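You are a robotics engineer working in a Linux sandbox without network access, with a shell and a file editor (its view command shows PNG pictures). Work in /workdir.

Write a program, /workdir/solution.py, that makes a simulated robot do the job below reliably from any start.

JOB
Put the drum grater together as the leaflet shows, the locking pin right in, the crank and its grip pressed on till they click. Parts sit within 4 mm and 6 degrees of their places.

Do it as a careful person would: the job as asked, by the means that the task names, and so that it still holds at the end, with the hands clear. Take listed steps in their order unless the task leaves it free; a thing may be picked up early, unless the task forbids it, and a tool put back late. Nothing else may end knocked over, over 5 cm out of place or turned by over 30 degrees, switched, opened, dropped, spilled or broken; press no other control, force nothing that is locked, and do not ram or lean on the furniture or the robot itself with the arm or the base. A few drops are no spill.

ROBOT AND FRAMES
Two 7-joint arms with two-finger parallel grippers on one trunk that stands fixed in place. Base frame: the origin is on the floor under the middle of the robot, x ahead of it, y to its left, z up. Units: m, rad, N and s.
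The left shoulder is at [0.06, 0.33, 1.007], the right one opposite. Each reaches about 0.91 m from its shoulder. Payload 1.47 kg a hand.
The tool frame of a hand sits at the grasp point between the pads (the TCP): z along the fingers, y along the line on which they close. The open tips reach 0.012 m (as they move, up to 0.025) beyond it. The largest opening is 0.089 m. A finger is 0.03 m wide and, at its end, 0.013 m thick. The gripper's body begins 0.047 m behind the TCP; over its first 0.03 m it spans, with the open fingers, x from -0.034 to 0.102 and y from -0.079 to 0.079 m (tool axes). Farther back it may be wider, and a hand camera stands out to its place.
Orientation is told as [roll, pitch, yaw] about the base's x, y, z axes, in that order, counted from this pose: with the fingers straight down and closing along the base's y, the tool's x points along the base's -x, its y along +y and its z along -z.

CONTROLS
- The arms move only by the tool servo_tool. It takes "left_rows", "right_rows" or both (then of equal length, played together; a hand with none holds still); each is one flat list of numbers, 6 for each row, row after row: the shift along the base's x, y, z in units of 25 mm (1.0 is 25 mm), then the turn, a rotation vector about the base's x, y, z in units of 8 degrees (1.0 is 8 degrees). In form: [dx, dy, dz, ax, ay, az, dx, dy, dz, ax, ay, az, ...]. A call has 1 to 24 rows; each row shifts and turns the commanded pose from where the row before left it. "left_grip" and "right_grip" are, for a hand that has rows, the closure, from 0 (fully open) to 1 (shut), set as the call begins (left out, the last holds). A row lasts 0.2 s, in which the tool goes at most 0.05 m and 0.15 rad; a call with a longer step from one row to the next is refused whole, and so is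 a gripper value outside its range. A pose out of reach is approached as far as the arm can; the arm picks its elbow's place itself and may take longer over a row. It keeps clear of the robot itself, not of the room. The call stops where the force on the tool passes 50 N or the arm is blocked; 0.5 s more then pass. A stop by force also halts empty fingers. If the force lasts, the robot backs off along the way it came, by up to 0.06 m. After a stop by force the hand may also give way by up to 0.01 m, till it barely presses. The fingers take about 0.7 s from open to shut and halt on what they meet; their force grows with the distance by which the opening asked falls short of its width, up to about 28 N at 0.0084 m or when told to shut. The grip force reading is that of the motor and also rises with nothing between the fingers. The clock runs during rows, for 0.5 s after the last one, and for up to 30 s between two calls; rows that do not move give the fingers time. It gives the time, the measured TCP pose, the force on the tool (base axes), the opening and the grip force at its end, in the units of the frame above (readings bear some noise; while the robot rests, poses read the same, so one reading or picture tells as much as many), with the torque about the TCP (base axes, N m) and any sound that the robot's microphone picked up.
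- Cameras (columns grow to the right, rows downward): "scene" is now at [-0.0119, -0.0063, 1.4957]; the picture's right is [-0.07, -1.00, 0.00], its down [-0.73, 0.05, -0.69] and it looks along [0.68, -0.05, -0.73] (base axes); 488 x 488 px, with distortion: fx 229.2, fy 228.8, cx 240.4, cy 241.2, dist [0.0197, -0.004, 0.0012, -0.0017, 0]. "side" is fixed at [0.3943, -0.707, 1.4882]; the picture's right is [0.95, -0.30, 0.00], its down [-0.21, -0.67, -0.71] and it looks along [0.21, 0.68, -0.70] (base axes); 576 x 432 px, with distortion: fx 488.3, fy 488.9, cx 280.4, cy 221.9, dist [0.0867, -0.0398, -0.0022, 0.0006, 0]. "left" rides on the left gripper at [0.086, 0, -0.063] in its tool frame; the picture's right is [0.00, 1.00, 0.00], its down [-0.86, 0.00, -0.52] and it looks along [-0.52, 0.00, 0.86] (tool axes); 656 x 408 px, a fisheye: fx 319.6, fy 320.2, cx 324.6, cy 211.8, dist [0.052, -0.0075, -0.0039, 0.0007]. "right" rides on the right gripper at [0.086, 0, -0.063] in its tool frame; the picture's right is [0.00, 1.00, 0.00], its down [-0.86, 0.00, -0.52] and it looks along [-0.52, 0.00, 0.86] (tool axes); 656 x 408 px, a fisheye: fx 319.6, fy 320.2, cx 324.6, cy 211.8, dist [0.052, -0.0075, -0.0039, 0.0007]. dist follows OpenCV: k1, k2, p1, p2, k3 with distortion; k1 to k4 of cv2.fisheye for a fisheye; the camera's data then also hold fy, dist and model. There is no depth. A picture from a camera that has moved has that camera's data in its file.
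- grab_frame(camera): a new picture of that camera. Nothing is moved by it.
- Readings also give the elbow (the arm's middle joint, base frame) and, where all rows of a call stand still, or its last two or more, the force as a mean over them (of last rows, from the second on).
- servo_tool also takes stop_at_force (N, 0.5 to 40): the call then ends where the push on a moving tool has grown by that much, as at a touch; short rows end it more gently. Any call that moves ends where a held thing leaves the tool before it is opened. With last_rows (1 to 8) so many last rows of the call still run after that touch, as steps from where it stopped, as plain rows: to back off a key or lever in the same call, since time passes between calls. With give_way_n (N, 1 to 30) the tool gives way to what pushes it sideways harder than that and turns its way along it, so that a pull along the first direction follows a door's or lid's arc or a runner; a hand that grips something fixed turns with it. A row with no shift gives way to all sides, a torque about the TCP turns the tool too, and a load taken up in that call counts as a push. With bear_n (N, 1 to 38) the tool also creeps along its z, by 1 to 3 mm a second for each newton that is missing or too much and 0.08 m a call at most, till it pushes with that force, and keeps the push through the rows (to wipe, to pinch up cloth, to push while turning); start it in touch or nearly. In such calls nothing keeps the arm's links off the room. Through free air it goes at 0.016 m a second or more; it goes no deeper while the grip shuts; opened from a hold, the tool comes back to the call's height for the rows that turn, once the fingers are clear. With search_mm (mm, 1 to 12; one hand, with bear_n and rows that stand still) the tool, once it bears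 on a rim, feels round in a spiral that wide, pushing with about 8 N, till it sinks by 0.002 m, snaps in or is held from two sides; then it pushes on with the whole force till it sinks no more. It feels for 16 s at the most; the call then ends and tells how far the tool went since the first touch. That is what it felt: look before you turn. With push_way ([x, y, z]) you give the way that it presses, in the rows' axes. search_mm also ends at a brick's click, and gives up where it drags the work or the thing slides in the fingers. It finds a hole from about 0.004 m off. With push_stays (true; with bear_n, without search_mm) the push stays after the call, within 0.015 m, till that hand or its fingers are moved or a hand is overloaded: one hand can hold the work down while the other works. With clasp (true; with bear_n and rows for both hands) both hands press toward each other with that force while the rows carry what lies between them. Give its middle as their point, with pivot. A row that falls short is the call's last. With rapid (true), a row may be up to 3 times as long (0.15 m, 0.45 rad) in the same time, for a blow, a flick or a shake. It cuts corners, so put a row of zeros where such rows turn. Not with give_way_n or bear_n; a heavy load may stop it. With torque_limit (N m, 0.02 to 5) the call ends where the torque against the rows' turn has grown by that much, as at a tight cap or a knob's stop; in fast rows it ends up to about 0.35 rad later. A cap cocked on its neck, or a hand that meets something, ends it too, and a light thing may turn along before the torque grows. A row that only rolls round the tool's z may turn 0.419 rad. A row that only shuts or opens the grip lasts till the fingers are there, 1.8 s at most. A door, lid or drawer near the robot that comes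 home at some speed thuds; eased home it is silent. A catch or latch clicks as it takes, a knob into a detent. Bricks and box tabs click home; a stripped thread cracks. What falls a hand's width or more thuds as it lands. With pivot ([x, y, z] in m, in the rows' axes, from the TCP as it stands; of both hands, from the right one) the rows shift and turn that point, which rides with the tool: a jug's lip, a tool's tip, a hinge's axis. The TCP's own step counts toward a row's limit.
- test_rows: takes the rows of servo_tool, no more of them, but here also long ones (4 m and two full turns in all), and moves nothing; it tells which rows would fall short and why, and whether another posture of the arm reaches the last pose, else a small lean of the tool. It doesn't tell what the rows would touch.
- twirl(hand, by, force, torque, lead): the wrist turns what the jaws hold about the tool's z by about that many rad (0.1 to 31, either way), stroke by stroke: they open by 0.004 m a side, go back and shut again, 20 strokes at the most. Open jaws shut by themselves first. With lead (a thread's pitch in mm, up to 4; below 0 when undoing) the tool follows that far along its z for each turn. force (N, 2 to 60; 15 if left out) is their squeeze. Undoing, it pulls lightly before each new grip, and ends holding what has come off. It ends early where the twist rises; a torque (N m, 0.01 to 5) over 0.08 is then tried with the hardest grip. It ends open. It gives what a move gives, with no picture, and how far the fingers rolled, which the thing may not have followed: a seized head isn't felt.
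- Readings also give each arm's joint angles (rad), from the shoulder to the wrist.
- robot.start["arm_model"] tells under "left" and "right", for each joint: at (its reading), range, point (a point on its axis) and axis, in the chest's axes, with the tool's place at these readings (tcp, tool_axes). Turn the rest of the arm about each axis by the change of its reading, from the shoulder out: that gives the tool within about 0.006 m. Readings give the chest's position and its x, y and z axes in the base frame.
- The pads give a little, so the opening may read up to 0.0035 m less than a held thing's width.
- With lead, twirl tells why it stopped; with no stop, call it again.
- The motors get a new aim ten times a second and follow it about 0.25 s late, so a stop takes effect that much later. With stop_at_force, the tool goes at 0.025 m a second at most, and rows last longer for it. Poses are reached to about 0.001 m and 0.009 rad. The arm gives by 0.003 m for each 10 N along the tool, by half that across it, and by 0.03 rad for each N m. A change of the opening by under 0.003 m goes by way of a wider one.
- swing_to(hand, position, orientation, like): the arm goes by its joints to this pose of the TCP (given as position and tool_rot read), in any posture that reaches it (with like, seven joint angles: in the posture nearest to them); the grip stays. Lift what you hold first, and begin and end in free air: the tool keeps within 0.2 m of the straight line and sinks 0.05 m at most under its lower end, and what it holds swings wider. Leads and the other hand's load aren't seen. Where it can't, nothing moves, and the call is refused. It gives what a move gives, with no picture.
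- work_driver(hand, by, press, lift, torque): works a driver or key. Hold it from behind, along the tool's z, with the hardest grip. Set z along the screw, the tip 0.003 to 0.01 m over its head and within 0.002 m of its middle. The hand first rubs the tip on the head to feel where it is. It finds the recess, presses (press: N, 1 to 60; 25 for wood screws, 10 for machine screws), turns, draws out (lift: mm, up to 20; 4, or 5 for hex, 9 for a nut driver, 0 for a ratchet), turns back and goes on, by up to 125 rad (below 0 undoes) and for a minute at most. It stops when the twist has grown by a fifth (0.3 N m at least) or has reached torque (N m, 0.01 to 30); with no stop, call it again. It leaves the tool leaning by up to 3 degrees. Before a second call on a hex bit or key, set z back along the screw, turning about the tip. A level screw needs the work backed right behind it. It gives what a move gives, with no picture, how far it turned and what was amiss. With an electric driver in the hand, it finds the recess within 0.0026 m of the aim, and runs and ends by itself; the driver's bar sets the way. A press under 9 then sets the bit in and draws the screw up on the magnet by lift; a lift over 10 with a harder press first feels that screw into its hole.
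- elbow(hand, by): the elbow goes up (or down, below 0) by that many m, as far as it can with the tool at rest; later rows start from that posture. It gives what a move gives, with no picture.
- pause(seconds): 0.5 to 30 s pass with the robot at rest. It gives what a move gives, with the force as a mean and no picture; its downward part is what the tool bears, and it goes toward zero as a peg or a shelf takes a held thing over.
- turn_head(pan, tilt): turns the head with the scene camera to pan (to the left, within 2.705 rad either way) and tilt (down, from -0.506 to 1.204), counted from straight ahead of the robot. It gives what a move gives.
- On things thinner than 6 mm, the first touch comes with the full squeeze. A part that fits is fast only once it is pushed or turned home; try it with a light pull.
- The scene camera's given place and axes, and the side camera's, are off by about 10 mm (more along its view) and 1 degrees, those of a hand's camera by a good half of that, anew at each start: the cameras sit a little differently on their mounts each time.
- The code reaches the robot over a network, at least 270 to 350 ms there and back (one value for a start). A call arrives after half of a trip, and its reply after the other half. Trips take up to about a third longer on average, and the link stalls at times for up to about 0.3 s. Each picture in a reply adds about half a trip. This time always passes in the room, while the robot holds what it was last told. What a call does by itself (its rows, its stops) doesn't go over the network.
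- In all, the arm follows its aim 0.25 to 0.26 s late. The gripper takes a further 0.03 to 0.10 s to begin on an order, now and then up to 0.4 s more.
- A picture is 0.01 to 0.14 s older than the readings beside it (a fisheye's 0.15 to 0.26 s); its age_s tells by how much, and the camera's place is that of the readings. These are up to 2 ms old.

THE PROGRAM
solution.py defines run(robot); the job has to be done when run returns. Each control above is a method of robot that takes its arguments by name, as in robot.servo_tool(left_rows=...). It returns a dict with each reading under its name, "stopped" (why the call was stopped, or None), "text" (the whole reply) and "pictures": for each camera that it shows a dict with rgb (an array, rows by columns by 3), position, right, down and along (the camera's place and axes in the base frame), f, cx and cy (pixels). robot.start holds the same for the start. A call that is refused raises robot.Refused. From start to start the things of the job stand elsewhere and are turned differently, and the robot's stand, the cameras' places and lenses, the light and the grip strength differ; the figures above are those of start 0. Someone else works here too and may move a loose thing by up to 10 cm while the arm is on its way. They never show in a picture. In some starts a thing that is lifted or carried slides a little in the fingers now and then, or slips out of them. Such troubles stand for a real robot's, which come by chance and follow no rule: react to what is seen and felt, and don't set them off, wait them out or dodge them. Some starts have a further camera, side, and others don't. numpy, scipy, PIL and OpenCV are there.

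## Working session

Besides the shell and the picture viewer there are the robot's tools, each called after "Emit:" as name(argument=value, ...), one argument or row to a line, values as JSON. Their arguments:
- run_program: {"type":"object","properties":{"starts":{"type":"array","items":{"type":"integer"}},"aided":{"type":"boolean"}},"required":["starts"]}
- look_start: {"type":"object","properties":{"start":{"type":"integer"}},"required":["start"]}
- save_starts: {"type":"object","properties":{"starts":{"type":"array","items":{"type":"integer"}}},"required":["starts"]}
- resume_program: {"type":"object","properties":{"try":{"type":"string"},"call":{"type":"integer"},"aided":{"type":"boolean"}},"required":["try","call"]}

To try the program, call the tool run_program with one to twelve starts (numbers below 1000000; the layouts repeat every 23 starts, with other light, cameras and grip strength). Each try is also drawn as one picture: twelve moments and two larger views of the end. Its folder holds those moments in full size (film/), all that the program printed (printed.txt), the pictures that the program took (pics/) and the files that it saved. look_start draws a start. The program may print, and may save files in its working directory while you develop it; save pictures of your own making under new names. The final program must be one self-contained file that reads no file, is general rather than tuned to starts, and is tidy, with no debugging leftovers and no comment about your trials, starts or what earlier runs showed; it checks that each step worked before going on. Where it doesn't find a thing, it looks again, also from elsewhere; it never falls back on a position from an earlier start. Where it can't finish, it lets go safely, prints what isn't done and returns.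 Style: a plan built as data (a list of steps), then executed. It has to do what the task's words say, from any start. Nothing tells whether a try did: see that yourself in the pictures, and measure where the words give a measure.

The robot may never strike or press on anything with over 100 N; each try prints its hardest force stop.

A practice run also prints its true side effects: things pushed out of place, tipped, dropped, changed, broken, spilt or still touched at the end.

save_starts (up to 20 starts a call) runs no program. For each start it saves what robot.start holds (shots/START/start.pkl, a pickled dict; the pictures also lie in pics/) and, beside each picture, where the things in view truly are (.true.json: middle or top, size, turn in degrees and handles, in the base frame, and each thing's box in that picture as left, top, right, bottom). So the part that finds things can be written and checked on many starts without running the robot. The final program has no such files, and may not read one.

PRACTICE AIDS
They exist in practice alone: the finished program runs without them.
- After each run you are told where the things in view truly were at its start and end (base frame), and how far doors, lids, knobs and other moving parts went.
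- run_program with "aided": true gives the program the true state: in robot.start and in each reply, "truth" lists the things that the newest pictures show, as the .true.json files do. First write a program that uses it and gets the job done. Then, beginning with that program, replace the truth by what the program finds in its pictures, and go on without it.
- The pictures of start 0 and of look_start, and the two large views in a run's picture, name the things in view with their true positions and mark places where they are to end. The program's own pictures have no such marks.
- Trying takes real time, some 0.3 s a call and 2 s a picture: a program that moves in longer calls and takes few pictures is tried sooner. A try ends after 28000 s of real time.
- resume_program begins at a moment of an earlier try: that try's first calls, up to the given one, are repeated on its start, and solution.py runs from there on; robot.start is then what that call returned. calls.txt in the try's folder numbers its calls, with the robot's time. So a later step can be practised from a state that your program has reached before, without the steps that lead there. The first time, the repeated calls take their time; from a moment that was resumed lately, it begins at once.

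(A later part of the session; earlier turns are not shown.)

```bash
cd /workdir; cat src/a_*.py src/b_*.py src/c_*.py
```

```text
"""Puts the drum grater together.

The hand cameras find the parts by matching edge models of them, and are
calibrated on the way. The foot is slid to a spot that both arms reach, and the
parts are then fitted in the leaflet's order, as PLAN lists them.
Poses are 4 x 4 matrices in the base frame; part drawings are in millimetres.
"""
import itertools
from collections import Counter
from contextlib import suppress
from copy import copy
from dataclasses import dataclass, field, replace
from functools import cache, cached_property

import cv2
import numpy as np
from scipy.spatial import cKDTree
from scipy.spatial.transform import Rotation

MM = 1e-3
TABLE = 0.74
TRAY_FLOOR = 4 * MM
HANDS = ("left", "right")
SIDE = {"left": 1, "right": -1}
UP = np.array([0.0, 0.0, 1.0])


class Setback(Exception):
    """A step did not work out; it may be tried again."""


# ---------------------------------------------------------------- geometry

def frame(position=(0, 0, 0), axes=np.eye(3)):
    pose = np.eye(4)
    pose[:3, :3], pose[:3, 3] = axes, position
    return pose


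def at(x, y, z):
    """A shift given in millimetres."""
    return frame(np.array([x, y, z]) * MM)


def turn(vector):
    return frame(axes=cv2.Rodrigues(np.asarray(vector, float))[0])


def rx(degrees):
    return turn([np.radians(degrees), 0, 0])


def ry(degrees):
    return turn([0, np.radians(degrees), 0])


def rz(degrees):
    return turn([0, 0, np.radians(degrees)])


def inv(pose):
    return np.linalg.inv(pose)


def apply(pose, points):
    return points @ pose[:3, :3].T + pose[:3, 3]


def shifted(pose, by):
    return frame(by) @ pose


def about(point, motion):
    """The motion, done about a point instead of the origin."""
    return frame(point) @ motion @ frame(-np.asarray(point))


def rotvec(pose):
    return Rotation.from_matrix(pose[..., :3, :3]).as_rotvec()


def unit(vectors):
    return vectors / (np.linalg.norm(vectors, axis=-1, keepdims=True) + 1e-12)


def dot(a, b):
    return np.sum(a * b, -1)


def length(vector):
    return float(np.linalg.norm(vector))


def wrap(degrees):
    return (degrees + 180) % 360 - 180


def heading(pose):
    return np.degrees(np.arctan2(pose[1, 0], pose[0, 0]))


def angle(a, b):
    """Degrees between two unit vectors."""
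    return np.degrees(np.arccos(np.clip(a @ b, -1, 1)))


def apart(a, b):
    """How far two poses differ: metres, degrees."""
    return length((a - b)[:3, 3]), np.degrees(length(rotvec(inv(a) @ b)))


def swing(a, b):
    """The shortest rotation vector that takes unit vector a to b."""
    axis = np.cross(a, b)
    if length(axis) < 1e-9:
        axis = np.cross(a, [0.6, 0.8, 0] if abs(a[2]) > 0.9 else UP)
    return unit(axis) * np.radians(angle(a, b))


def tool(position, azimuth, tilt=0):
    """A hand with its camera towards the azimuth, fingers tilted that way."""
    return frame(position) @ rz(azimuth) @ ry(-tilt) @ rx(180)


def line(start, end, step=0.04, spin=0.14, long_way=False):
    """Poses from start to end; the twist may go the long way round."""
    lean = swing(start[:3, 2], end[:3, 2])
    rest = (turn(lean) @ start)[:3, :3].T @ end[:3, :3]
    twist = np.arctan2(rest[1, 0], rest[0, 0])
    if long_way:
        twist -= np.copysign(2 * np.pi, twist)
    way = end[:3, 3] - start[:3, 3]
    count = max(1, int(np.ceil(max(length(way) / step, np.hypot(length(lean), twist) / spin))))
    return [frame(start[:3, 3] + way * s, (turn(lean * s) @ start @ turn(UP * twist * s))[:3, :3])
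            for s in np.arange(1, count + 1) / count]


# ------------------------------------------------------------------ shapes

def loft(rings, place=np.eye(4), arc=5):
    """Rings stacked along z: (z, radius) or (z, half x, half y, corner radius)."""
    stack = []
    for z, *size in rings:
        a, b, r = size * 3 if len(size) == 1 else size
        steps = np.arange(8) / 8 if len(size) == 1 else np.linspace(0, 1, arc + 1)
        ring = []
        for quarter, (sx, sy) in enumerate(((1, 1), (-1, 1), (-1, -1), (1, -1))):
            t = (quarter + steps) * np.pi / 2
            ring.append(np.c_[sx * (a - r) + r * np.cos(t), sy * (b - r) + r * np.sin(t), z + 0 * t])
        stack.append(np.vstack(ring))
    return apply(place, np.array(stack) * MM)


def square(rings, place=np.eye(4)):
    return loft([(z, half, half, 0) for z, half in rings], place, arc=0)


def lathe(rings, z=0):
    """A round body along x."""
    return loft(rings, at(0, 0, z) @ ry(90))


def hidden(eye, points, triangles):
    """Which points lie behind one of the triangles, seen from the eye."""
    corners, rays = (triangles - eye).astype(np.float32), (points - eye).astype(np.float32)
    normals = np.cross(corners[:, 1] - corners[:, 0], corners[:, 2] - corners[:, 0])
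    depth = np.sum(normals * corners[:, 0], 1)
    corners, normals, depth = corners[depth < 0], normals[depth < 0], depth[depth < 0]
    behind = (rays - MM * unit(rays)).astype(np.float32) @ normals.T < depth
    for a, b in ((0, 1), (1, 2), (2, 0)):
        behind &= rays @ np.cross(corners[:, a], corners[:, b]).T <= 0
    return behind.any(1)


class Shape:
    """A part's surface: edge samples for the cameras, a cloud for clearance. It may be clear, or bear a pattern."""

    def __init__(self, *lofts, step=2.5 * MM, clear=False, patterned=False):
        edges, triangles = [], []
        for here in lofts:
            beside = np.roll(here, -1, 1)
            normal = unit(np.cross(beside[1:] - here[:-1], here[1:] - beside[:-1]))
            edges.append(np.stack([here[1:-1], beside[1:-1], normal[:-1], normal[1:]], 2))
            edges.append(np.stack([here[:-1], here[1:], np.roll(normal, 1, 1), normal], 2))
            triangles.append(np.stack([here[:-1], beside[:-1], beside[1:]], 2))
            triangles.append(np.stack([here[:-1], beside[1:], here[1:]], 2))
        edges = np.vstack([e.reshape(-1, 4, 3) for e in edges])
        size = np.linalg.norm(edges[:, 1] - edges[:, 0], axis=1)
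        count = np.where(size > 0.2 * MM, np.ceil(size / step), 0).astype(int)
        i = np.repeat(np.arange(len(edges)), count)
        along = (np.arange(len(i)) - (np.cumsum(count) - count)[i] + 0.5) / count[i]
        self.points = edges[i, 0] + (edges[i, 1] - edges[i, 0]) * along[:, None]
        self.tangents = unit(edges[i, 1] - edges[i, 0])
        self.faces = edges[i, 2:]
        self.weights = size[i] / count[i] / step
        self.sharp = np.sum(self.faces[:, 0] * self.faces[:, 1], 1) < 0.87
        self.lofts, self.step, self.clear, self.patterned = lofts, step, clear, patterned

        triangles = np.vstack([t.reshape(-1, 3, 3) for t in triangles])
        area = np.linalg.norm(np.cross(*(triangles[:, 1:] - triangles[:, :1]).swapaxes(0, 1)), axis=1)
        self.triangles = triangles[area > 0.3 * MM ** 2]
        dice = np.random.default_rng(0)
        spots = np.einsum("nk,nkd->nd", dice.dirichlet([1, 1, 1], 6000),
                          triangles[dice.choice(len(area), 6000, p=area / area.sum())])
        spots = np.vstack([self.points[self.sharp], spots])
        self.cloud = spots[np.unique(np.round(spots / (2 * step)), axis=0, return_index=True)[1]]
        self.box = np.array([self.points.min(0), self.points.max(0)])
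        self.middle = self.box.mean(0)
        self.radius = np.linalg.norm(self.points - self.middle, axis=1).max()

    def outline(self, eye):
        """Indices of the edge samples that show from the eye (in the part's frame)."""
        facing = np.einsum("nkd,nd->nk", self.faces, eye - self.points) > 0
        i = np.flatnonzero((facing[:, 0] != facing[:, 1]) | (self.sharp & (facing[:, 0] | self.clear)))
        if self.clear:
            return i
        return i[~hidden(eye, self.points[i] + 0.3 * MM * unit(self.faces[i].sum(1)), self.triangles)]


def cross_holes(half, z, radius):
    return [loft([(half + 0.05, radius + 0.1), (half + 0.05, radius), (half - 3, radius)],
                 at(0, 0, z) @ rx(side)) for side in (-90, 90)]


SHAPES = {
    "tray": Shape(
        loft([(0, 128.5, 168.5, 17.5), (12, 130, 170, 19), (12, 126.7, 166.7, 15.7), (4, 125.5, 165.5, 14.5),
              (4, 0, 0, 0)]),
        step=5 * MM),
    "leaflet": Shape(
        loft([(0, 0, 0, 0), (0, 1, 210, 0), (325, 1, 210, 0), (325, 0, 0, 0)], ry(35), arc=0),
        step=7 * MM, patterned=True),
    "foot": Shape(
        loft([(0, 100, 65.5, 24), (12, 100, 65.5, 24), (16, 97, 62.5, 21), (16, 0, 0, 0)]),
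        square([(16.1, 26.4), (16.1, 26.3), (44, 23), (44, 18), (40.6, 15.6), (16, 15.6)], at(24, 0, 0)),
        loft([(16, 31, 57, 17.5), (22, 31, 57, 17.5), (22, 27.6, 53.5, 14), (16, 27.6, 53.5, 14)], at(-58, 0, 0)),
        step=3.5 * MM),
    "tub": Shape(
        loft([(0, 0, 0, 0), (0, 26.4, 52.6, 13), (50, 28.3, 54.5, 14), (50, 26.2, 52.4, 12), (2, 24.4, 50.6, 11)]),
        clear=True),
    "column": Shape(
        loft([(0, 0, 0, 0), (0, 15, 15, 1.3), (94, 15, 15, 1.3), (96, 13.3, 13.3, 1), (96, 0, 0, 0)], arc=3),
        *cross_holes(15, 79.5, 4.6)),
    "housing": Shape(
        square([(0, 0), (0, 20.5), (46, 20.5)]),
        lathe([(38, 24.4), (-41, 24.4), (-44, 26.9), (-44, 29.7), (41.2, 29.7), (44, 26.9), (44, 6.7), (38, 6.7)],
              66.5),
        square([(82, 21.8), (120, 21.8), (120, 19.1), (82, 19.1)]),
        *cross_holes(20.5, 15.7, 4.2)),
    "pin": Shape(
        lathe([(-41, 0), (-41, 6.7), (-39.8, 7.8), (-5.5, 7.8), (-5.5, 4), (36.5, 4), (41, 1), (41, 0)])),
    "drum": Shape(
        lathe([(34, 22), (-67.5, 22), (-67.5, 23.4), (34.5, 23.4), (37.7, 21.5), (37.7, 5.5), (65, 5.5),
               (67.5, 3.2), (67.5, 0)]),
        patterned=True),
    "crank": Shape(
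        lathe([(-18, 6), (-22.8, 7.5), (-22.8, 11.7), (1, 11.7), (1, 0)], 31),
        lathe([(-10.5, 0), (-10.5, 11.7), (1, 11.7), (1, 3.7), (22, 3.7), (23, 2.7), (23, 0)], -31),
        loft([(-31, 5.4, 7, 0), (31, 5.4, 7, 0)], at(-4.8, 0, 0), arc=0)),
    "grip": Shape(
        lathe([(-15, 4.2), (-19, 5.7), (-19, 11.7), (16.5, 11.7), (19, 9.5), (19, 0)])),
    "hopper": Shape(
        loft([(0, 23, 23, 1), (0, 26.7, 26.5, 2), (14, 26.7, 26.5, 2), (34, 46.2, 29.2, 3), (34, 43, 26, 2),
              (14.3, 18.7, 18.7, 2), (12, 18.7, 18.7, 2)], arc=2)),
    "pusher": Shape(
        loft([(0, 0, 0, 0), (0, 17.2, 17.2, 3.5), (56, 17.2, 17.2, 3.5), (56, 0, 0, 0)], arc=2),
        loft([(56, 11.5), (77.5, 11.5), (82, 9), (82, 0)])),
}


# ------------------------------------------------------------ hand and arm

OPEN = 0.089
GIVE = 3.5 * MM
CAMERA = at(86, 0, -63)
SHOULDER = {hand: np.array([0.06, 0.33 * SIDE[hand], 1.007]) for hand in HANDS}
ARM_SPAN = 0.641
FINGER = ((0, 14, 15, 13), (14, 22, 15, 17), (22, 32, 15, 22), (32, 44, 17, 28), (44, 75, 17, 35))
PALM = np.array([[(-34, -79, -80), (34, 79, -47)], [(34, -35, -95), (102, 35, -47)],
                 [(-45, -62, -290), (45, 62, -80)]]) * MM
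FOREARM = np.array([[(-55, -55, -55), (250, 55, 55)]]) * MM


def tip_depth(opening):
    """How far the fingertips reach beyond the grasp point."""
    return np.sqrt(0.055 ** 2 - (opening / 2 - 0.009) ** 2) - 0.0314


def finger_boxes(opening):
    """Both fingers as (low corner, high corner) boxes in the tool frame."""
    tip, pad = tip_depth(opening) / MM, opening / 2 / MM
    boxes = np.array([[(-half_width, pad, tip - end), (half_width, pad + thickness, tip - start)]
                      for start, end, half_width, thickness in FINGER]) * MM
    return np.concatenate([boxes, np.sort(boxes * [1, -1, 1], axis=1)])


def corners(box):
    return np.array(list(itertools.product(*box.T)))


def wrist(hand, poses):
    """Where the wrist joint lies, and about how the last joint stands (degrees)."""
    camera, fingers = poses[..., :3, 0], poses[..., :3, 2]
    flange = poses[..., :3, 3] - 0.247 * fingers
    outward = flange - SHOULDER[hand]
    outward = unit(outward - dot(outward, fingers)[..., None] * fingers)
    twist = np.degrees(np.arctan2(dot(np.cross(camera, outward), fingers), dot(camera, outward)))
    return flange - 0.076 * outward, twist * SIDE[hand]


def tilt_cost(rise):
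    """How awkward it is to tilt a hand, given how much its fingers point up."""
    tilt = np.degrees(np.arccos(np.clip(-rise, -1, 1)))
    return np.where(tilt < 62, (tilt / 35) ** 2, np.inf)


def strain(hand, poses):
    """How awkward tool poses are for an arm; infinite where it can't take them."""
    joint, twist = wrist(hand, poses)
    span = np.linalg.norm(joint - SHOULDER[hand], axis=-1)
    across = np.maximum(-SIDE[hand] * poses[..., 1, 3], -SIDE[hand] * joint[..., 1])
    cost = ((np.maximum(span - 0.58, 0) / 0.05) ** 2 + (np.maximum(np.abs(twist) - 150, 0) / 25) ** 2
            + tilt_cost(poses[..., 2, 2]) + (np.maximum(across - 0.08, 0) / 0.1) ** 2 + span)
    possible = ((span < ARM_SPAN) & (span > 0.25) & (joint[..., 0] > 0.22) & (across < 0.2)
                & ((np.abs(twist) < 168) | (span < 0.6)))
    return np.where(possible, cost, np.inf)


def pulled_in(hand, poses):
    """The poses, drawn towards the shoulder where they are out of reach."""
    poses = np.array(poses)
    for _ in range(4):
        arm = wrist(hand, poses)[0] - SHOULDER[hand]
        excess = np.maximum(np.linalg.norm(arm, axis=-1, keepdims=True) - ARM_SPAN, 0)
        poses[..., :2, 3] -= unit(arm[..., :2]) * excess * 1.1
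    return poses


def arm_sweep(hand, poses, opening):
    """The room that hand and forearm take at these poses, as (frames, boxes) pairs."""
    poses = np.array(poses)
    joint = wrist(hand, poses)[0]
    back = unit(SHOULDER[hand] - joint)
    side = unit(np.cross(UP, back))
    forearm = poses.copy()
    forearm[:, :3] = np.stack([back, side, np.cross(back, side), joint], 2)
    return [(poses, np.concatenate([finger_boxes(opening), PALM])), (forearm, FOREARM)]


def part_sweep(shape, poses):
    return [(np.array(poses), shape.box[None])]


def gap(sweep, cloud, most=0.03):
    """The least distance between a sweep and a cloud, up to most; below 0 if they overlap."""
    for frames, boxes in sweep:
        local = (cloud - frames[:, None, :3, 3]) @ frames[:, :3, :3]
        local = local[np.all((local > boxes[:, 0].min(0) - most) & (local < boxes[:, 1].max(0) + most), 2)]
        for low, high in boxes if len(local) else ():
            outside = np.maximum(low - local, local - high)
            distance = np.linalg.norm(np.maximum(outside, 0), axis=1) + np.minimum(outside.max(1), 0)
            most = min(most, distance.min())
    return most


def lowest(sweep):
    """The height of a sweep's lowest corner at each of its poses."""
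    return np.min([(frames[:, None, 2, 3] + (frames[:, None, None, 2, :3] * boxes).min(2).sum(2)).min(1)
                   for frames, boxes in sweep], 0)


def rise(sweep, cloud, margin):
    """How far each of a sweep's poses has to go up to pass over a cloud and the table by a margin."""
    needed = np.maximum(TABLE + margin - lowest(sweep), 0)
    for frames, boxes in sweep:
        padded = (boxes + [[-margin], [margin]])[..., None]
        for i, pose in enumerate(frames):
            slabs = (apply(inv(pose), cloud).T.copy() - padded) / (pose[2, :3, None] + 1e-9)
            enters, leaves = slabs.min(1).max(1), slabs.max(1).min(1)
            needed[i] = leaves[enters < leaves].max(initial=needed[i])
    return needed
```

```bash
cd /workdir; cat src/d_*.py src/e_*.py
```

```text
# ------------------------------------------------------------------ vision

COLOURS = {"grey": (0.04, -0.08), "wood": (0.28, -0.42), "red": (1.0, -0.12), "teal": (-0.67, -0.09),
           "orange": (0.65, -0.83), "yellow": (0.24, -1.25)}

FAINT = 2.5


class View:
    """One picture of a hand camera. mounts holds each camera's correction."""

    def __init__(self, picture, hand, tool_pose, opening, mounts):
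        self.hand, self.mounts, self.tool = hand, mounts, tool_pose
        self.focal = np.array([picture["f"], picture["fy"]])
        self.centre = np.array([picture["cx"], picture["cy"]])
        self.dist = np.array(picture["dist"][:4])
        axes = np.array([picture["right"], picture["down"], picture["along"]]).T
        self.told = frame(picture["position"], Rotation.from_matrix(axes).as_matrix())
        self.opening = opening
        rgb = np.asarray(picture["rgb"], np.float32)
        self.tone = cv2.GaussianBlur(np.sqrt(rgb + 20) * 22, (0, 0), 0.7)
        rgb = cv2.GaussianBlur(rgb, (0, 0), 0.7)
        chroma = np.log(rgb[..., ::2] + 8) - np.log(rgb[..., 1:2] + 8)
        self.colours = np.argmin([np.sum((chroma - c) ** 2, 2) for c in COLOURS.values()], 0).astype(np.uint8)
        self.light = rgb.sum(2).astype(np.uint16)
        self.novel = np.ones_like(self.colours)
        self.remask()

    @property
    def camera(self):
        return self.told @ self.mounts[self.hand]

    @property
    def eye(self):
        return self.camera[:3, 3]

    def pixel(self, points):
        ray = apply(inv(self.camera), points)
        off = np.hypot(ray[..., 0], ray[..., 1]) + 1e-12
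        theta = np.minimum(np.arctan2(off, ray[..., 2]), 1.5)
        bent = theta * np.polyval(np.r_[self.dist[::-1], 1], theta ** 2)
        return ray[..., :2] * (bent / off)[..., None] * self.focal + self.centre

    def remask(self):
        """Marks the pixels that show the room, not the fingers or the lens's rim."""
        rows, columns = np.indices(self.light.shape)
        free = np.hypot(columns - self.centre[0], rows - self.centre[1]) < 350
        free[:3] = free[-3:] = free[:, :3] = free[:, -3:] = False
        self.free = free.astype(np.uint8)
        for box in finger_boxes(self.opening):
            hull = cv2.convexHull(self.pixel(apply(self.tool, corners(box))).astype(np.int32))
            cv2.fillConvexPoly(self.free, hull, 0)
            cv2.polylines(self.free, [hull], True, 0, 9)

    def blind_to(self, things):
        """A copy of the view in which the edges of these (shape, pose) pairs count for nothing."""
        view = copy(self)
        view.novel = np.ones_like(self.novel)
        for shape, pose in things:
            i = shape.outline(apply(inv(pose), self.eye))
            dashes = shape.points[i, None] + shape.tangents[i, None] * [[-shape.step / 2], [shape.step / 2]]
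            dashes = self.pixel(apply(pose, dashes)).round().astype(np.int32, order="C")
            cv2.polylines(view.novel, dashes, False, 0, 4)
            if shape.patterned and len(i):
                cv2.fillConvexPoly(view.novel, cv2.convexHull(dashes.reshape(-1, 2)), 0)
        return view

    def shows(self, pixels):
        return sample(self.free, pixels, cv2.INTER_NEAREST) > 0

    def painted(self, colour, pixels):
        return self.shows(pixels) & (sample(self.colours, pixels, cv2.INTER_NEAREST) == list(COLOURS).index(colour))

    def steps(self, pixels, normals, reach):
        """Offsets and heights of the strongest steps in tone along each normal."""
        offsets = np.arange(-reach - 1, reach + 1.01, 0.5)
        scan = pixels[:, None] + offsets[:, None] * normals[:, None]
        beside = normals[:, None, ::-1] * [1.5, -1.5]
        tone = sum(sample(self.tone, scan + side * beside, cv2.INTER_CUBIC) for side in (-1, 0, 1)) / 3
        slope = tone[:, 2:] - tone[:, :-2]
        grey = slope.mean(2)
        slope = np.sqrt(grey ** 2 + 2 * np.sum((slope - grey[..., None]) ** 2, 2))
        before, here, after = slope[:, :-2], slope[:, 1:-1], slope[:, 2:]
        height = here * (here > before) * (here >= after) * sample(self.novel, scan[:, 2:-2], cv2.INTER_NEAREST)
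        place = offsets[2:-2] + 0.25 * (before - after) / np.minimum(before - 2 * here + after, -1e-6)
        best = np.argsort(-height, 1)[:, :6]
        height = np.take_along_axis(height, best, 1)
        return np.where(height > 0, np.take_along_axis(place, best, 1), 0), height


def sample(image, pixels, how=cv2.INTER_LINEAR):
    grid = pixels.astype(np.float32)
    if grid.ndim == 2:
        return cv2.remap(image, grid[None], None, how)[0] if len(grid) else np.zeros((0,) + image.shape[2:])
    return cv2.remap(image, grid, None, how)


class Atlas:
    """What several views show of level edges, by place, height and direction."""
    WAYS = 8
    LAYER = TRAY_FLOOR

    def __init__(self, views, low, high, cell):
        self.low, self.cell = np.array(low), cell
        self.size = np.ceil((np.array(high) - low) / cell).astype(int)
        self.views, self.layers, self.sheets = views, {}, []
        for view in views:
            grain = (view.eye[2] - TABLE) / 330
            across = np.arange(-480, 480) * grain
            ground = np.stack(np.broadcast_arrays(view.eye[0] + across[:, None], view.eye[1] + across, TABLE), 2)
            pixels = view.pixel(ground)
            tone = sample(view.tone, pixels)
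            dx, dy = cv2.Sobel(tone, -1, 0, 1) / 8, cv2.Sobel(tone, -1, 1, 0) / 8
            xx, yy, xy = (dx * dx).mean(2), (dy * dy).mean(2), (dx * dy).mean(2)
            power = np.hypot(xx - yy, 2 * xy)
            edge = power / (power + FAINT ** 2) * sample(view.novel, pixels)
            way = np.arctan2(2 * xy, xx - yy)
            slant = np.hypot(across[:, None], across) / (330 * grain)
            trust = (cv2.erode(sample(view.free, pixels), np.ones((5, 5))) / (1 + slant ** 4)).astype(np.float32)
            spread = np.ones((int(2.2 * cell / grain) | 1,) * 2, np.uint8)
            maps = [cv2.dilate(edge * np.maximum(np.cos(way - 2 * np.pi * k / self.WAYS), 0).astype(np.float32) ** 2,
                               spread) for k in range(self.WAYS)]
            clutter = cv2.blur(sum(maps) / self.WAYS, (15, 15))
            maps = [np.maximum(m - clutter, 0) * trust for m in maps] + [trust]
            self.sheets.append((view, grain, [(m * 255).astype(np.uint8) for m in maps]))

    def flatten(self, view, grain, image, z):
        """A view's top-down image, resampled on the atlas's grid at height z."""
        scale = (view.eye[2] - TABLE) / max(view.eye[2] - z, 0.01) / grain
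        start = (self.low - view.eye[:2]) * scale + 480
        warp = np.array([[scale * self.cell, 0, start[1]], [0, scale * self.cell, start[0]]])
        return cv2.warpAffine(image, warp, tuple(self.size[::-1]), flags=cv2.INTER_LINEAR | cv2.WARP_INVERSE_MAP)

    def layer(self, level):
        if level not in self.layers:
            total = np.zeros((self.WAYS + 1, *self.size), np.float32)
            for view, grain, maps in self.sheets:
                for k, image in enumerate(maps):
                    total[k] += self.flatten(view, grain, image, TABLE + level * self.LAYER)
            self.layers[level] = (total[:-1] * 255 / (total[-1] + 100)).astype(np.uint8)
        return self.layers[level]

    def painted(self, colour, z):
        """The share of the views that show this colour, by place at height z."""
        votes = seen = 0
        for view in self.views:
            pixels = view.pixel(np.dstack([self.places(), np.full(self.size, z)]))
            votes, seen = votes + view.painted(colour, pixels), seen + view.shows(pixels)
        return votes / np.maximum(seen, 1)

    def places(self):
        return self.low + np.stack(np.indices(self.size), 2) * self.cell

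    def match(self, shape, rest, span, floors, allowed, count):
        """The best (score, pose) pairs for a shape that rests as given, turned by up to span; floors: in layers."""
        i = shape.outline(apply(inv(rest), UP * 3))
        tangents = shape.tangents[i] @ rest[:3, :3].T
        weights = shape.weights[i] * (np.abs(tangents[:, 2]) < 0.5)
        points = apply(rest, shape.points[i])
        if shape.clear:
            weights *= np.where(points[:, 2] > points[:, 2].max() / 2, 1, 0.2)
        chosen = np.searchsorted(np.cumsum(weights), (np.arange(71) + 0.5) / 71 * weights.sum())
        points, tangents = points[chosen], tangents[chosen]
        levels = np.round(points[:, 2] / self.LAYER).astype(int)
        pad = int(np.hypot(points[:, 0], points[:, 1]).max() / self.cell) + 2
        stack = {level: np.pad(sum(self.layer(level + floor) * (floors == floor) for floor in np.unique(floors)),
                               ((0, 0), (pad, pad), (pad, pad))) for level in set(levels)}
        best, best_yaw = np.zeros(self.size, np.uint16), np.zeros(self.size)
        for yaw in np.linspace(0, span, int(np.radians(span) * max(pad, 14) / 1.6) + 1, endpoint=False):
            cells = np.round(apply(rz(yaw), points)[:, :2] / self.cell).astype(int) + pad
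            ways = np.degrees(np.arctan2(tangents[:, 1], tangents[:, 0])) + yaw + 90
            ways = np.round(ways / 180 * self.WAYS).astype(int) % self.WAYS
            total = np.zeros(self.size, np.uint16)
            for level, way, (x, y) in zip(levels, ways, cells):
                total += stack[level][way, x:x + self.size[0], y:y + self.size[1]]
            best_yaw[total > best] = yaw
            np.maximum(best, total, out=best)
        score, found = best / (255 * len(points)) * allowed, []
        for _ in range(count):
            x, y = np.unravel_index(score.argmax(), score.shape)
            place = np.r_[self.low + np.array([x, y]) * self.cell, TABLE + self.LAYER * floors[x, y]]
            found.append((score[x, y], frame(place) @ rz(best_yaw[x, y]) @ rest))
            near = max(5, pad // 2)
            score[max(x - near, 0):x + near, max(y - near, 0):y + near] = 0
        return found


@dataclass
class Guess:
    """A shape's pose being fitted. slack: its freedom (mm, degrees) along axes."""
    shape: Shape
    pose: np.ndarray
    views: list
    slack: tuple = (20, 20, 0.01, 0.01, 0.01, 20)
    axes: np.ndarray = field(default_factory=lambda: np.eye(3))
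    covers: np.ndarray = field(default_factory=lambda: np.zeros((0, 3, 3)))
    pivot: np.ndarray = None
    score: float = 0
    seen: float = 0

    @property
    def evidence(self):
        return (self.score - 0.3) * self.seen

    @property
    def centre(self):
        return apply(self.pose, self.shape.middle if self.pivot is None else self.pivot)

    def visible(self, view):
        i = self.shape.outline(apply(inv(self.pose), view.eye))
        i = i[view.shows(view.pixel(apply(self.pose, self.shape.points[i])))]
        return i[~hidden(view.eye, apply(self.pose, self.shape.points[i]), self.covers)]


def fit(guesses, blurs=(3, 2, 1.3, 0.9), mounts=None):
    """Pulls the shapes' edges onto the pictures' edges, and with mounts the cameras too."""
    units = np.r_[[MM] * 3, [np.radians(1)] * 3]
    count = 6 * len(guesses)
    slack = np.r_[np.ravel([g.slack for g in guesses]), [6, 6, 8, 0.7, 0.7, 0.7] * 2 if mounts else []]
    moved = np.zeros(len(slack))
    if mounts:
        moved[count:] = np.ravel([np.r_[mounts[h][:3, 3], rotvec(mounts[h])] / units for h in HANDS])
    shown = {}
    for turn_number, blur in enumerate(blurs):
        rows = []
        for n, guess in enumerate(guesses):
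            for view in guess.views:
                if turn_number % 3 == 0:
                    shown[n, view] = guess.visible(view)
                i = shown[n, view]
                if len(i) < 5:
                    continue
                points = apply(guess.pose, guess.shape.points[i])
                pixels = view.pixel(points)
                flow = (view.pixel(points + 1e-5 * np.eye(3)[:, None]) - pixels) / 1e-5
                along = np.einsum("dnk,nd->nk", flow, guess.shape.tangents[i] @ guess.pose[:3, :3].T)
                normals = unit(along)[:, ::-1] * [1, -1]
                pull = np.einsum("dnk,nk->nd", flow, normals)
                slopes = np.zeros((len(i), len(slack)))
                slopes[:, 6 * n:6 * n + 6] = np.c_[pull @ guess.axes,
                                                   np.cross(points - guess.centre, pull) @ guess.axes] * units
                if mounts:
                    k, axes = count + 6 * HANDS.index(view.hand), view.camera[:3, :3]
                    slopes[:, k:k + 6] = -np.c_[pull @ axes, np.cross(points - view.eye, pull) @ axes] * units
                weights = guess.shape.weights[i] * np.minimum(np.linalg.norm(along, axis=1) / 1200, 1)
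                rows.append((slopes, *view.steps(pixels, normals, np.ceil(2.5 * blur) + 1), weights,
                             np.full(len(i), n)))
        if not rows:
            return
        slopes, offsets, heights, weights, owner = (np.concatenate(column) for column in zip(*rows))
        clearness = heights ** 2 / (heights ** 2 + FAINT ** 2)
        change = np.zeros(len(slack))
        for _ in range(8):
            belief = clearness * np.exp(-0.5 * ((offsets - (slopes @ change)[:, None]) / blur) ** 2)
            share = belief / (belief.sum(1, keepdims=True) + 0.15) * weights[:, None] / 10
            change = np.linalg.solve(slopes.T @ (slopes * share.sum(1)[:, None]) + np.diag(slack ** -2.0),
                                     slopes.T @ (share * offsets).sum(1) - moved / slack ** 2)
        moved += change
        for n, guess in enumerate(guesses):
            step = change[6 * n:6 * n + 6] * units
            guess.pose = shifted(about(guess.centre, turn(guess.axes @ step[3:])) @ guess.pose, guess.axes @ step[:3])
            guess.seen = weights[owner == n].sum()
            guess.score = (weights * belief.max(1))[owner == n].sum() / (guess.seen + 5)
        for k, hand in enumerate(HANDS if mounts else ()):
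            step = change[count + 6 * k:count + 6 * k + 6] * units
            mounts[hand] = mounts[hand] @ frame(step[:3]) @ turn(step[3:])


# ------------------------------------------------------------------- parts

@dataclass
class Grasp:
    """The tool's pose in the part's frame. A rough grasp will do to shift the part, not to fit it."""
    pose: np.ndarray
    width: float
    opening: float
    cost: float = 0
    rough: bool = False

    def fits(self, opening):
        """Whether fingers that shut to this opening have the part between them."""
        return -GIVE < opening - self.width < (11 if self.rough else 1.2) * MM


def pinches(spots, azimuths, width, bites, tilts=range(-180, 180, 15), rolls=(0, -12, 12, -24, 24),
            place=np.eye(4), cost=0, rough=False):
    """Grasps with the pads on a spot and the tips a bite beyond it; first listed is best."""
    found = []
    for spot, azimuth, bite, tilt, roll in itertools.product(spots, azimuths, bites, tilts, rolls):
        pads = place @ tool(np.array(spot) * MM, azimuth, tilt) @ rx(roll)
        price = (cost + 0.03 * length(np.subtract(spot, spots[0])) + 0.12 * (bites[0] - bite)
                 + (3 + abs(roll) / 6 if roll else 0))
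        found.append(Grasp(pads @ at(0, 0, bite - tip_depth(width * MM) / MM), width * MM,
                           min(OPEN, (width + 14 + 0.3 * abs(roll)) * MM), price, rough or roll != 0))
    return found


def rough_pinches(axis, width, bites, *spots):
    """Grasps from all round that close along one of the part's axes, to take it up after a fall."""
    across = {"x": rz(90), "y": np.eye(4), "z": rx(90)}[axis]
    return [grasp for spot in spots for grasp in pinches(
        [(0, 0, 0)], (0, 180), width, bites, rolls=(0,), place=at(*spot) @ across, cost=2, rough=True)]


def crank_pinches(side):
    """Grasps on the crank's arm as it lies on one side; to fit it, the hand keeps away from the hub."""
    spot, place, found = [(-4.8, 8.5 * side, 0)], rx(-90 * side), []
    for way in (1, -1):
        azimuth, cost = [-90 * side * way], 1 - way
        found += pinches(spot, azimuth, 12, (6,), (0,), place=place, cost=cost)
        found += pinches(spot, azimuth, 12, (5,), (15 * way,), place=place, cost=cost)
        found += pinches(spot, azimuth, 12, (4, 0), (-30, -15, 15, 30), place=place, cost=2, rough=True)
    return found


@dataclass
class Part:
    """How a part can lie, look and be held.

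    rests, falls: (turn, yaw span) of the ways it lies as laid out, and may lie after a fall;
    stages: turns in which to let go of a fallen part that one move can't stand up;
    twins: turns that leave it the same; doubles: turns that leave it nearly so;
    cores: inner points that show its colour; holes: (frame, radius) of its dark spots;
    hinge: the point that it swings about once it is fitted.
    """
    name: str
    rests: list
    grasps: list
    twins: list = field(default_factory=lambda: [np.eye(4)])
    doubles: list = ()
    falls: list = ()
    stages: list = ()
    colour: str = None
    cores: tuple = ()
    holes: tuple = ()
    hinge: np.ndarray = None

    def __post_init__(self):
        self.shape = SHAPES[self.name]
        self.rests, self.falls = ([(self.resting(turned), span) for turned, span in ways]
                                  for ways in (self.rests, self.falls))

    def bottom(self, pose):
        return apply(pose, self.shape.points)[:, 2].min()

    def resting(self, turned):
        """The part turned so, with its middle over the origin and its lowest point at height 0."""
        turned = frame(axes=turned[:3, :3])
        x, y, _ = apply(turned, self.shape.middle)
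        return shifted(turned, [-x, -y, -self.bottom(turned)])

    def twin_nearest(self, pose, other):
        """The twin that brings a pose nearest to another."""
        return min(self.twins, key=lambda twin: apart(pose @ twin, other)[1])

    def levelled(self, pose):
        """The same pose; a round part is spun to have its z axis upwards."""
        return pose @ rx(np.degrees(np.arctan2(-pose[2, 1], pose[2, 2]))) if self.twins is SPINS else pose

    @cached_property
    def tools(self):
        return np.array([grasp.pose for grasp in self.grasps])

    @cached_property
    def rough(self):
        return np.array([grasp.rough for grasp in self.grasps])

    @cached_property
    def costs(self):
        return np.array([grasp.cost for grasp in self.grasps])


UPRIGHT = np.eye(4)
HALF_TURNS = [rz(0), rz(180)]
SQUARE = (0, 90, 180, 270)
SPINS = [rx(degrees) for degrees in range(0, 360, 10)]
HUB = np.array([0, 0, 31]) * MM
KEYS = [Grasp(tool(np.array([24, 0, 45.6]) * MM, way), 0, 0) for way in SQUARE]

PARTS = {part.name: part for part in [
    Part("foot", [(UPRIGHT, 360)],
         pinches([(24, 0, 33)], SQUARE, 48, (10, 4), range(-45, 46, 15), (0,), rough=True)),
    Part("tub", [(UPRIGHT, 180)],
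         pinches([(0, 0, 42), (0, 20, 42), (0, -20, 42)], (90, 270), 56, (12, 6))
         + rough_pinches("y", 2, (7, 2), (0, 53, 42), (0, -53, 42))
         + rough_pinches("x", 55, (8,), *itertools.product([0], (38, -38), (38, 12)))
         + rough_pinches("z", 50, (8,), *itertools.product((16, -16), (40, -40), [25])),
         HALF_TURNS, falls=[(ry(92), 360), (rx(180), 180), (rx(92), 360)], stages=[ry(30), ry(-30), rx(92), rx(-92)]),
    Part("column", [(UPRIGHT, 90)],
         pinches([(0, 0, 81)], SQUARE, 30, (13, 4, 0))
         + [grasp for axis in "xy" for grasp in rough_pinches(axis, 30, (8, 2), (0, 0, 48), (0, 0, 15))],
         HALF_TURNS, [rz(90), at(0, 0, 96) @ rx(180), at(0, 0, 96) @ rx(180) @ rz(90)], [(ry(90), 180)],
         holes=[(rz(way) @ at(0, -15, 79.5) @ rx(90), 4.5) for way in (0, 180)]),
    Part("housing", [(UPRIGHT, 360)],
         pinches([(0, 0, 111), (0, 0, 115)], SQUARE, 43.6, (10, 5))
         + rough_pinches("x", 41, (8,), (0, 0, 16))
         + rough_pinches("y", 59.4, (10,), (26, 0, 66.5), (-26, 0, 66.5)),
         doubles=[rz(180), at(0, 0, 133) @ rx(180), at(0, 0, 133) @ ry(180)],
         falls=[(rx(84), 360), (rx(96), 360), (ry(90), 360)],
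         colour="teal", cores=[(30, 0, 66), (-25, 0, 80), (0, 0, 100), (0, 0, 25)]),
    Part("pin", [(UPRIGHT, 360)],
         pinches([(-26, 0, 0)], (180,), 15.6, (1.5,), (-18,), (0,))
         + pinches([(-23, 0, 0)], (0, 180), 15.6, (1.5,), (0, 18), (0,), cost=1)
         + rough_pinches("y", 15.6, (1.5,), (-23, 0, 0), (-35, 0, 0), (-12, 0, 0)),
         SPINS, [at(-46, 0, 0) @ rz(180)], colour="red", cores=[(-35, 0, 0), (-23, 0, 0), (-11, 0, 0)]),
    Part("drum", [(UPRIGHT, 360)],
         pinches([(-63, 0, 0)], (180,), 46.6, (13.5,), (0, -15), (0,))
         + pinches([(-15, 0, 0)], (0, 180), 46.6, (10,), range(-45, 46, 15), cost=1)
         + rough_pinches("y", 46.6, (8,), (15, 0, 0)),
         SPINS, [at(-30, 0, 0) @ rz(180)], [(ry(-90), 0)]),
    Part("crank", [(rx(90), 360), (rx(-90), 360)],
         crank_pinches(1) + crank_pinches(-1)
         + rough_pinches("z", 23.4, (0, -3), (-20, 0, 31)) + rough_pinches("z", 7.4, (0, -2), (17, 0, -31))
         + rough_pinches("y", 14, (4, 0), (-4.8, 0, 0)),
         [about(HUB, spin) for spin in SPINS], falls=[(ry(-79), 360), (ry(107), 360)], hinge=HUB,
         colour="grey", cores=[(-5, 0, 0), (-8, 0, 31), (-5, 0, -31)]),
    Part("grip", [(UPRIGHT, 180)],
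         pinches([(5.2, 0, 0)], (0,), 23.2, (2.3,), (-15,), (0,))
         + pinches([(0, 0, 0)], (0, 180), 23.2, (2,), (0, 15), (0,), cost=1)
         + rough_pinches("y", 23.2, (0, -2), (10, 0, 0), (-10, 0, 0)) + rough_pinches("x", 38, (0, -2), (0, 0, 0)),
         SPINS, [rz(180)], [(ry(-90), 0)],
         colour="yellow", cores=[(0, 0, 0), (10, 0, 0), (-8, 0, 3)], holes=[(at(-19, 0, 0) @ ry(-90), 4.7)]),
    Part("hopper", [(UPRIGHT, 180)],
         pinches([(0, 0, 28), (15, 0, 28), (-15, 0, 28)], (0, 180), 58, (10, 5))
         + rough_pinches("y", 53.5, (6,), (12, 0, 6), (-12, 0, 6))
         + rough_pinches("x", 53.4, (8,), *itertools.product([0], (15, -15), (0, -5))),
         HALF_TURNS, falls=[(rx(180), 180), (rx(94.6), 360)], stages=[ry(75), ry(-75), rx(30), rx(-30)]),
    Part("pusher", [(UPRIGHT, 90)],
         pinches([(0, 0, 71)], range(0, 360, 30), 23, (10, 5))
         + [grasp for axis in "xy" for grasp in rough_pinches(axis, 34.4, (8, 2), (0, 0, 30), (0, 0, 46))],
         [rz(way) for way in SQUARE], falls=[(ry(90), 360)],
         colour="orange", cores=[(0, 0, 15), (0, 0, 40), (0, 0, 68)]),
]}


def tinted(part, pose, views):
    """The share of the part's core points that show its colour."""
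    votes = []
    for view in views if part.colour else ():
        pixels = view.pixel(apply(pose, np.array(part.cores) * MM))
        votes.extend(view.painted(part.colour, pixels)[view.shows(pixels)])
    return np.mean(votes) if votes else 1


def hollowness(part, pose, views):
    """The evidence that dark spots lie where the part's holes should."""
    ring = np.array([rz(way)[:3, 0] for way in range(0, 360, 45)])
    total = 0
    for (place, radius), view in itertools.product(part.holes, views):
        hole = pose @ place
        sight = view.eye - hole[:3, 3]
        facing = unit(sight) @ hole[:3, 2]
        pixels = view.pixel(apply(hole, np.vstack([0.3 * ring, 1.9 * ring]) * radius * MM))
        if facing > 0.25 and view.shows(pixels).all():
            light = sample(view.light, pixels) + 1.0
            contrast = 1 - np.sort(light[:8])[:3].mean() / np.sort(light[8:])[2]
            total += (np.clip(contrast / 0.25, 0, 1) - 0.5) * facing * 12 / length(sight)
    return total
```

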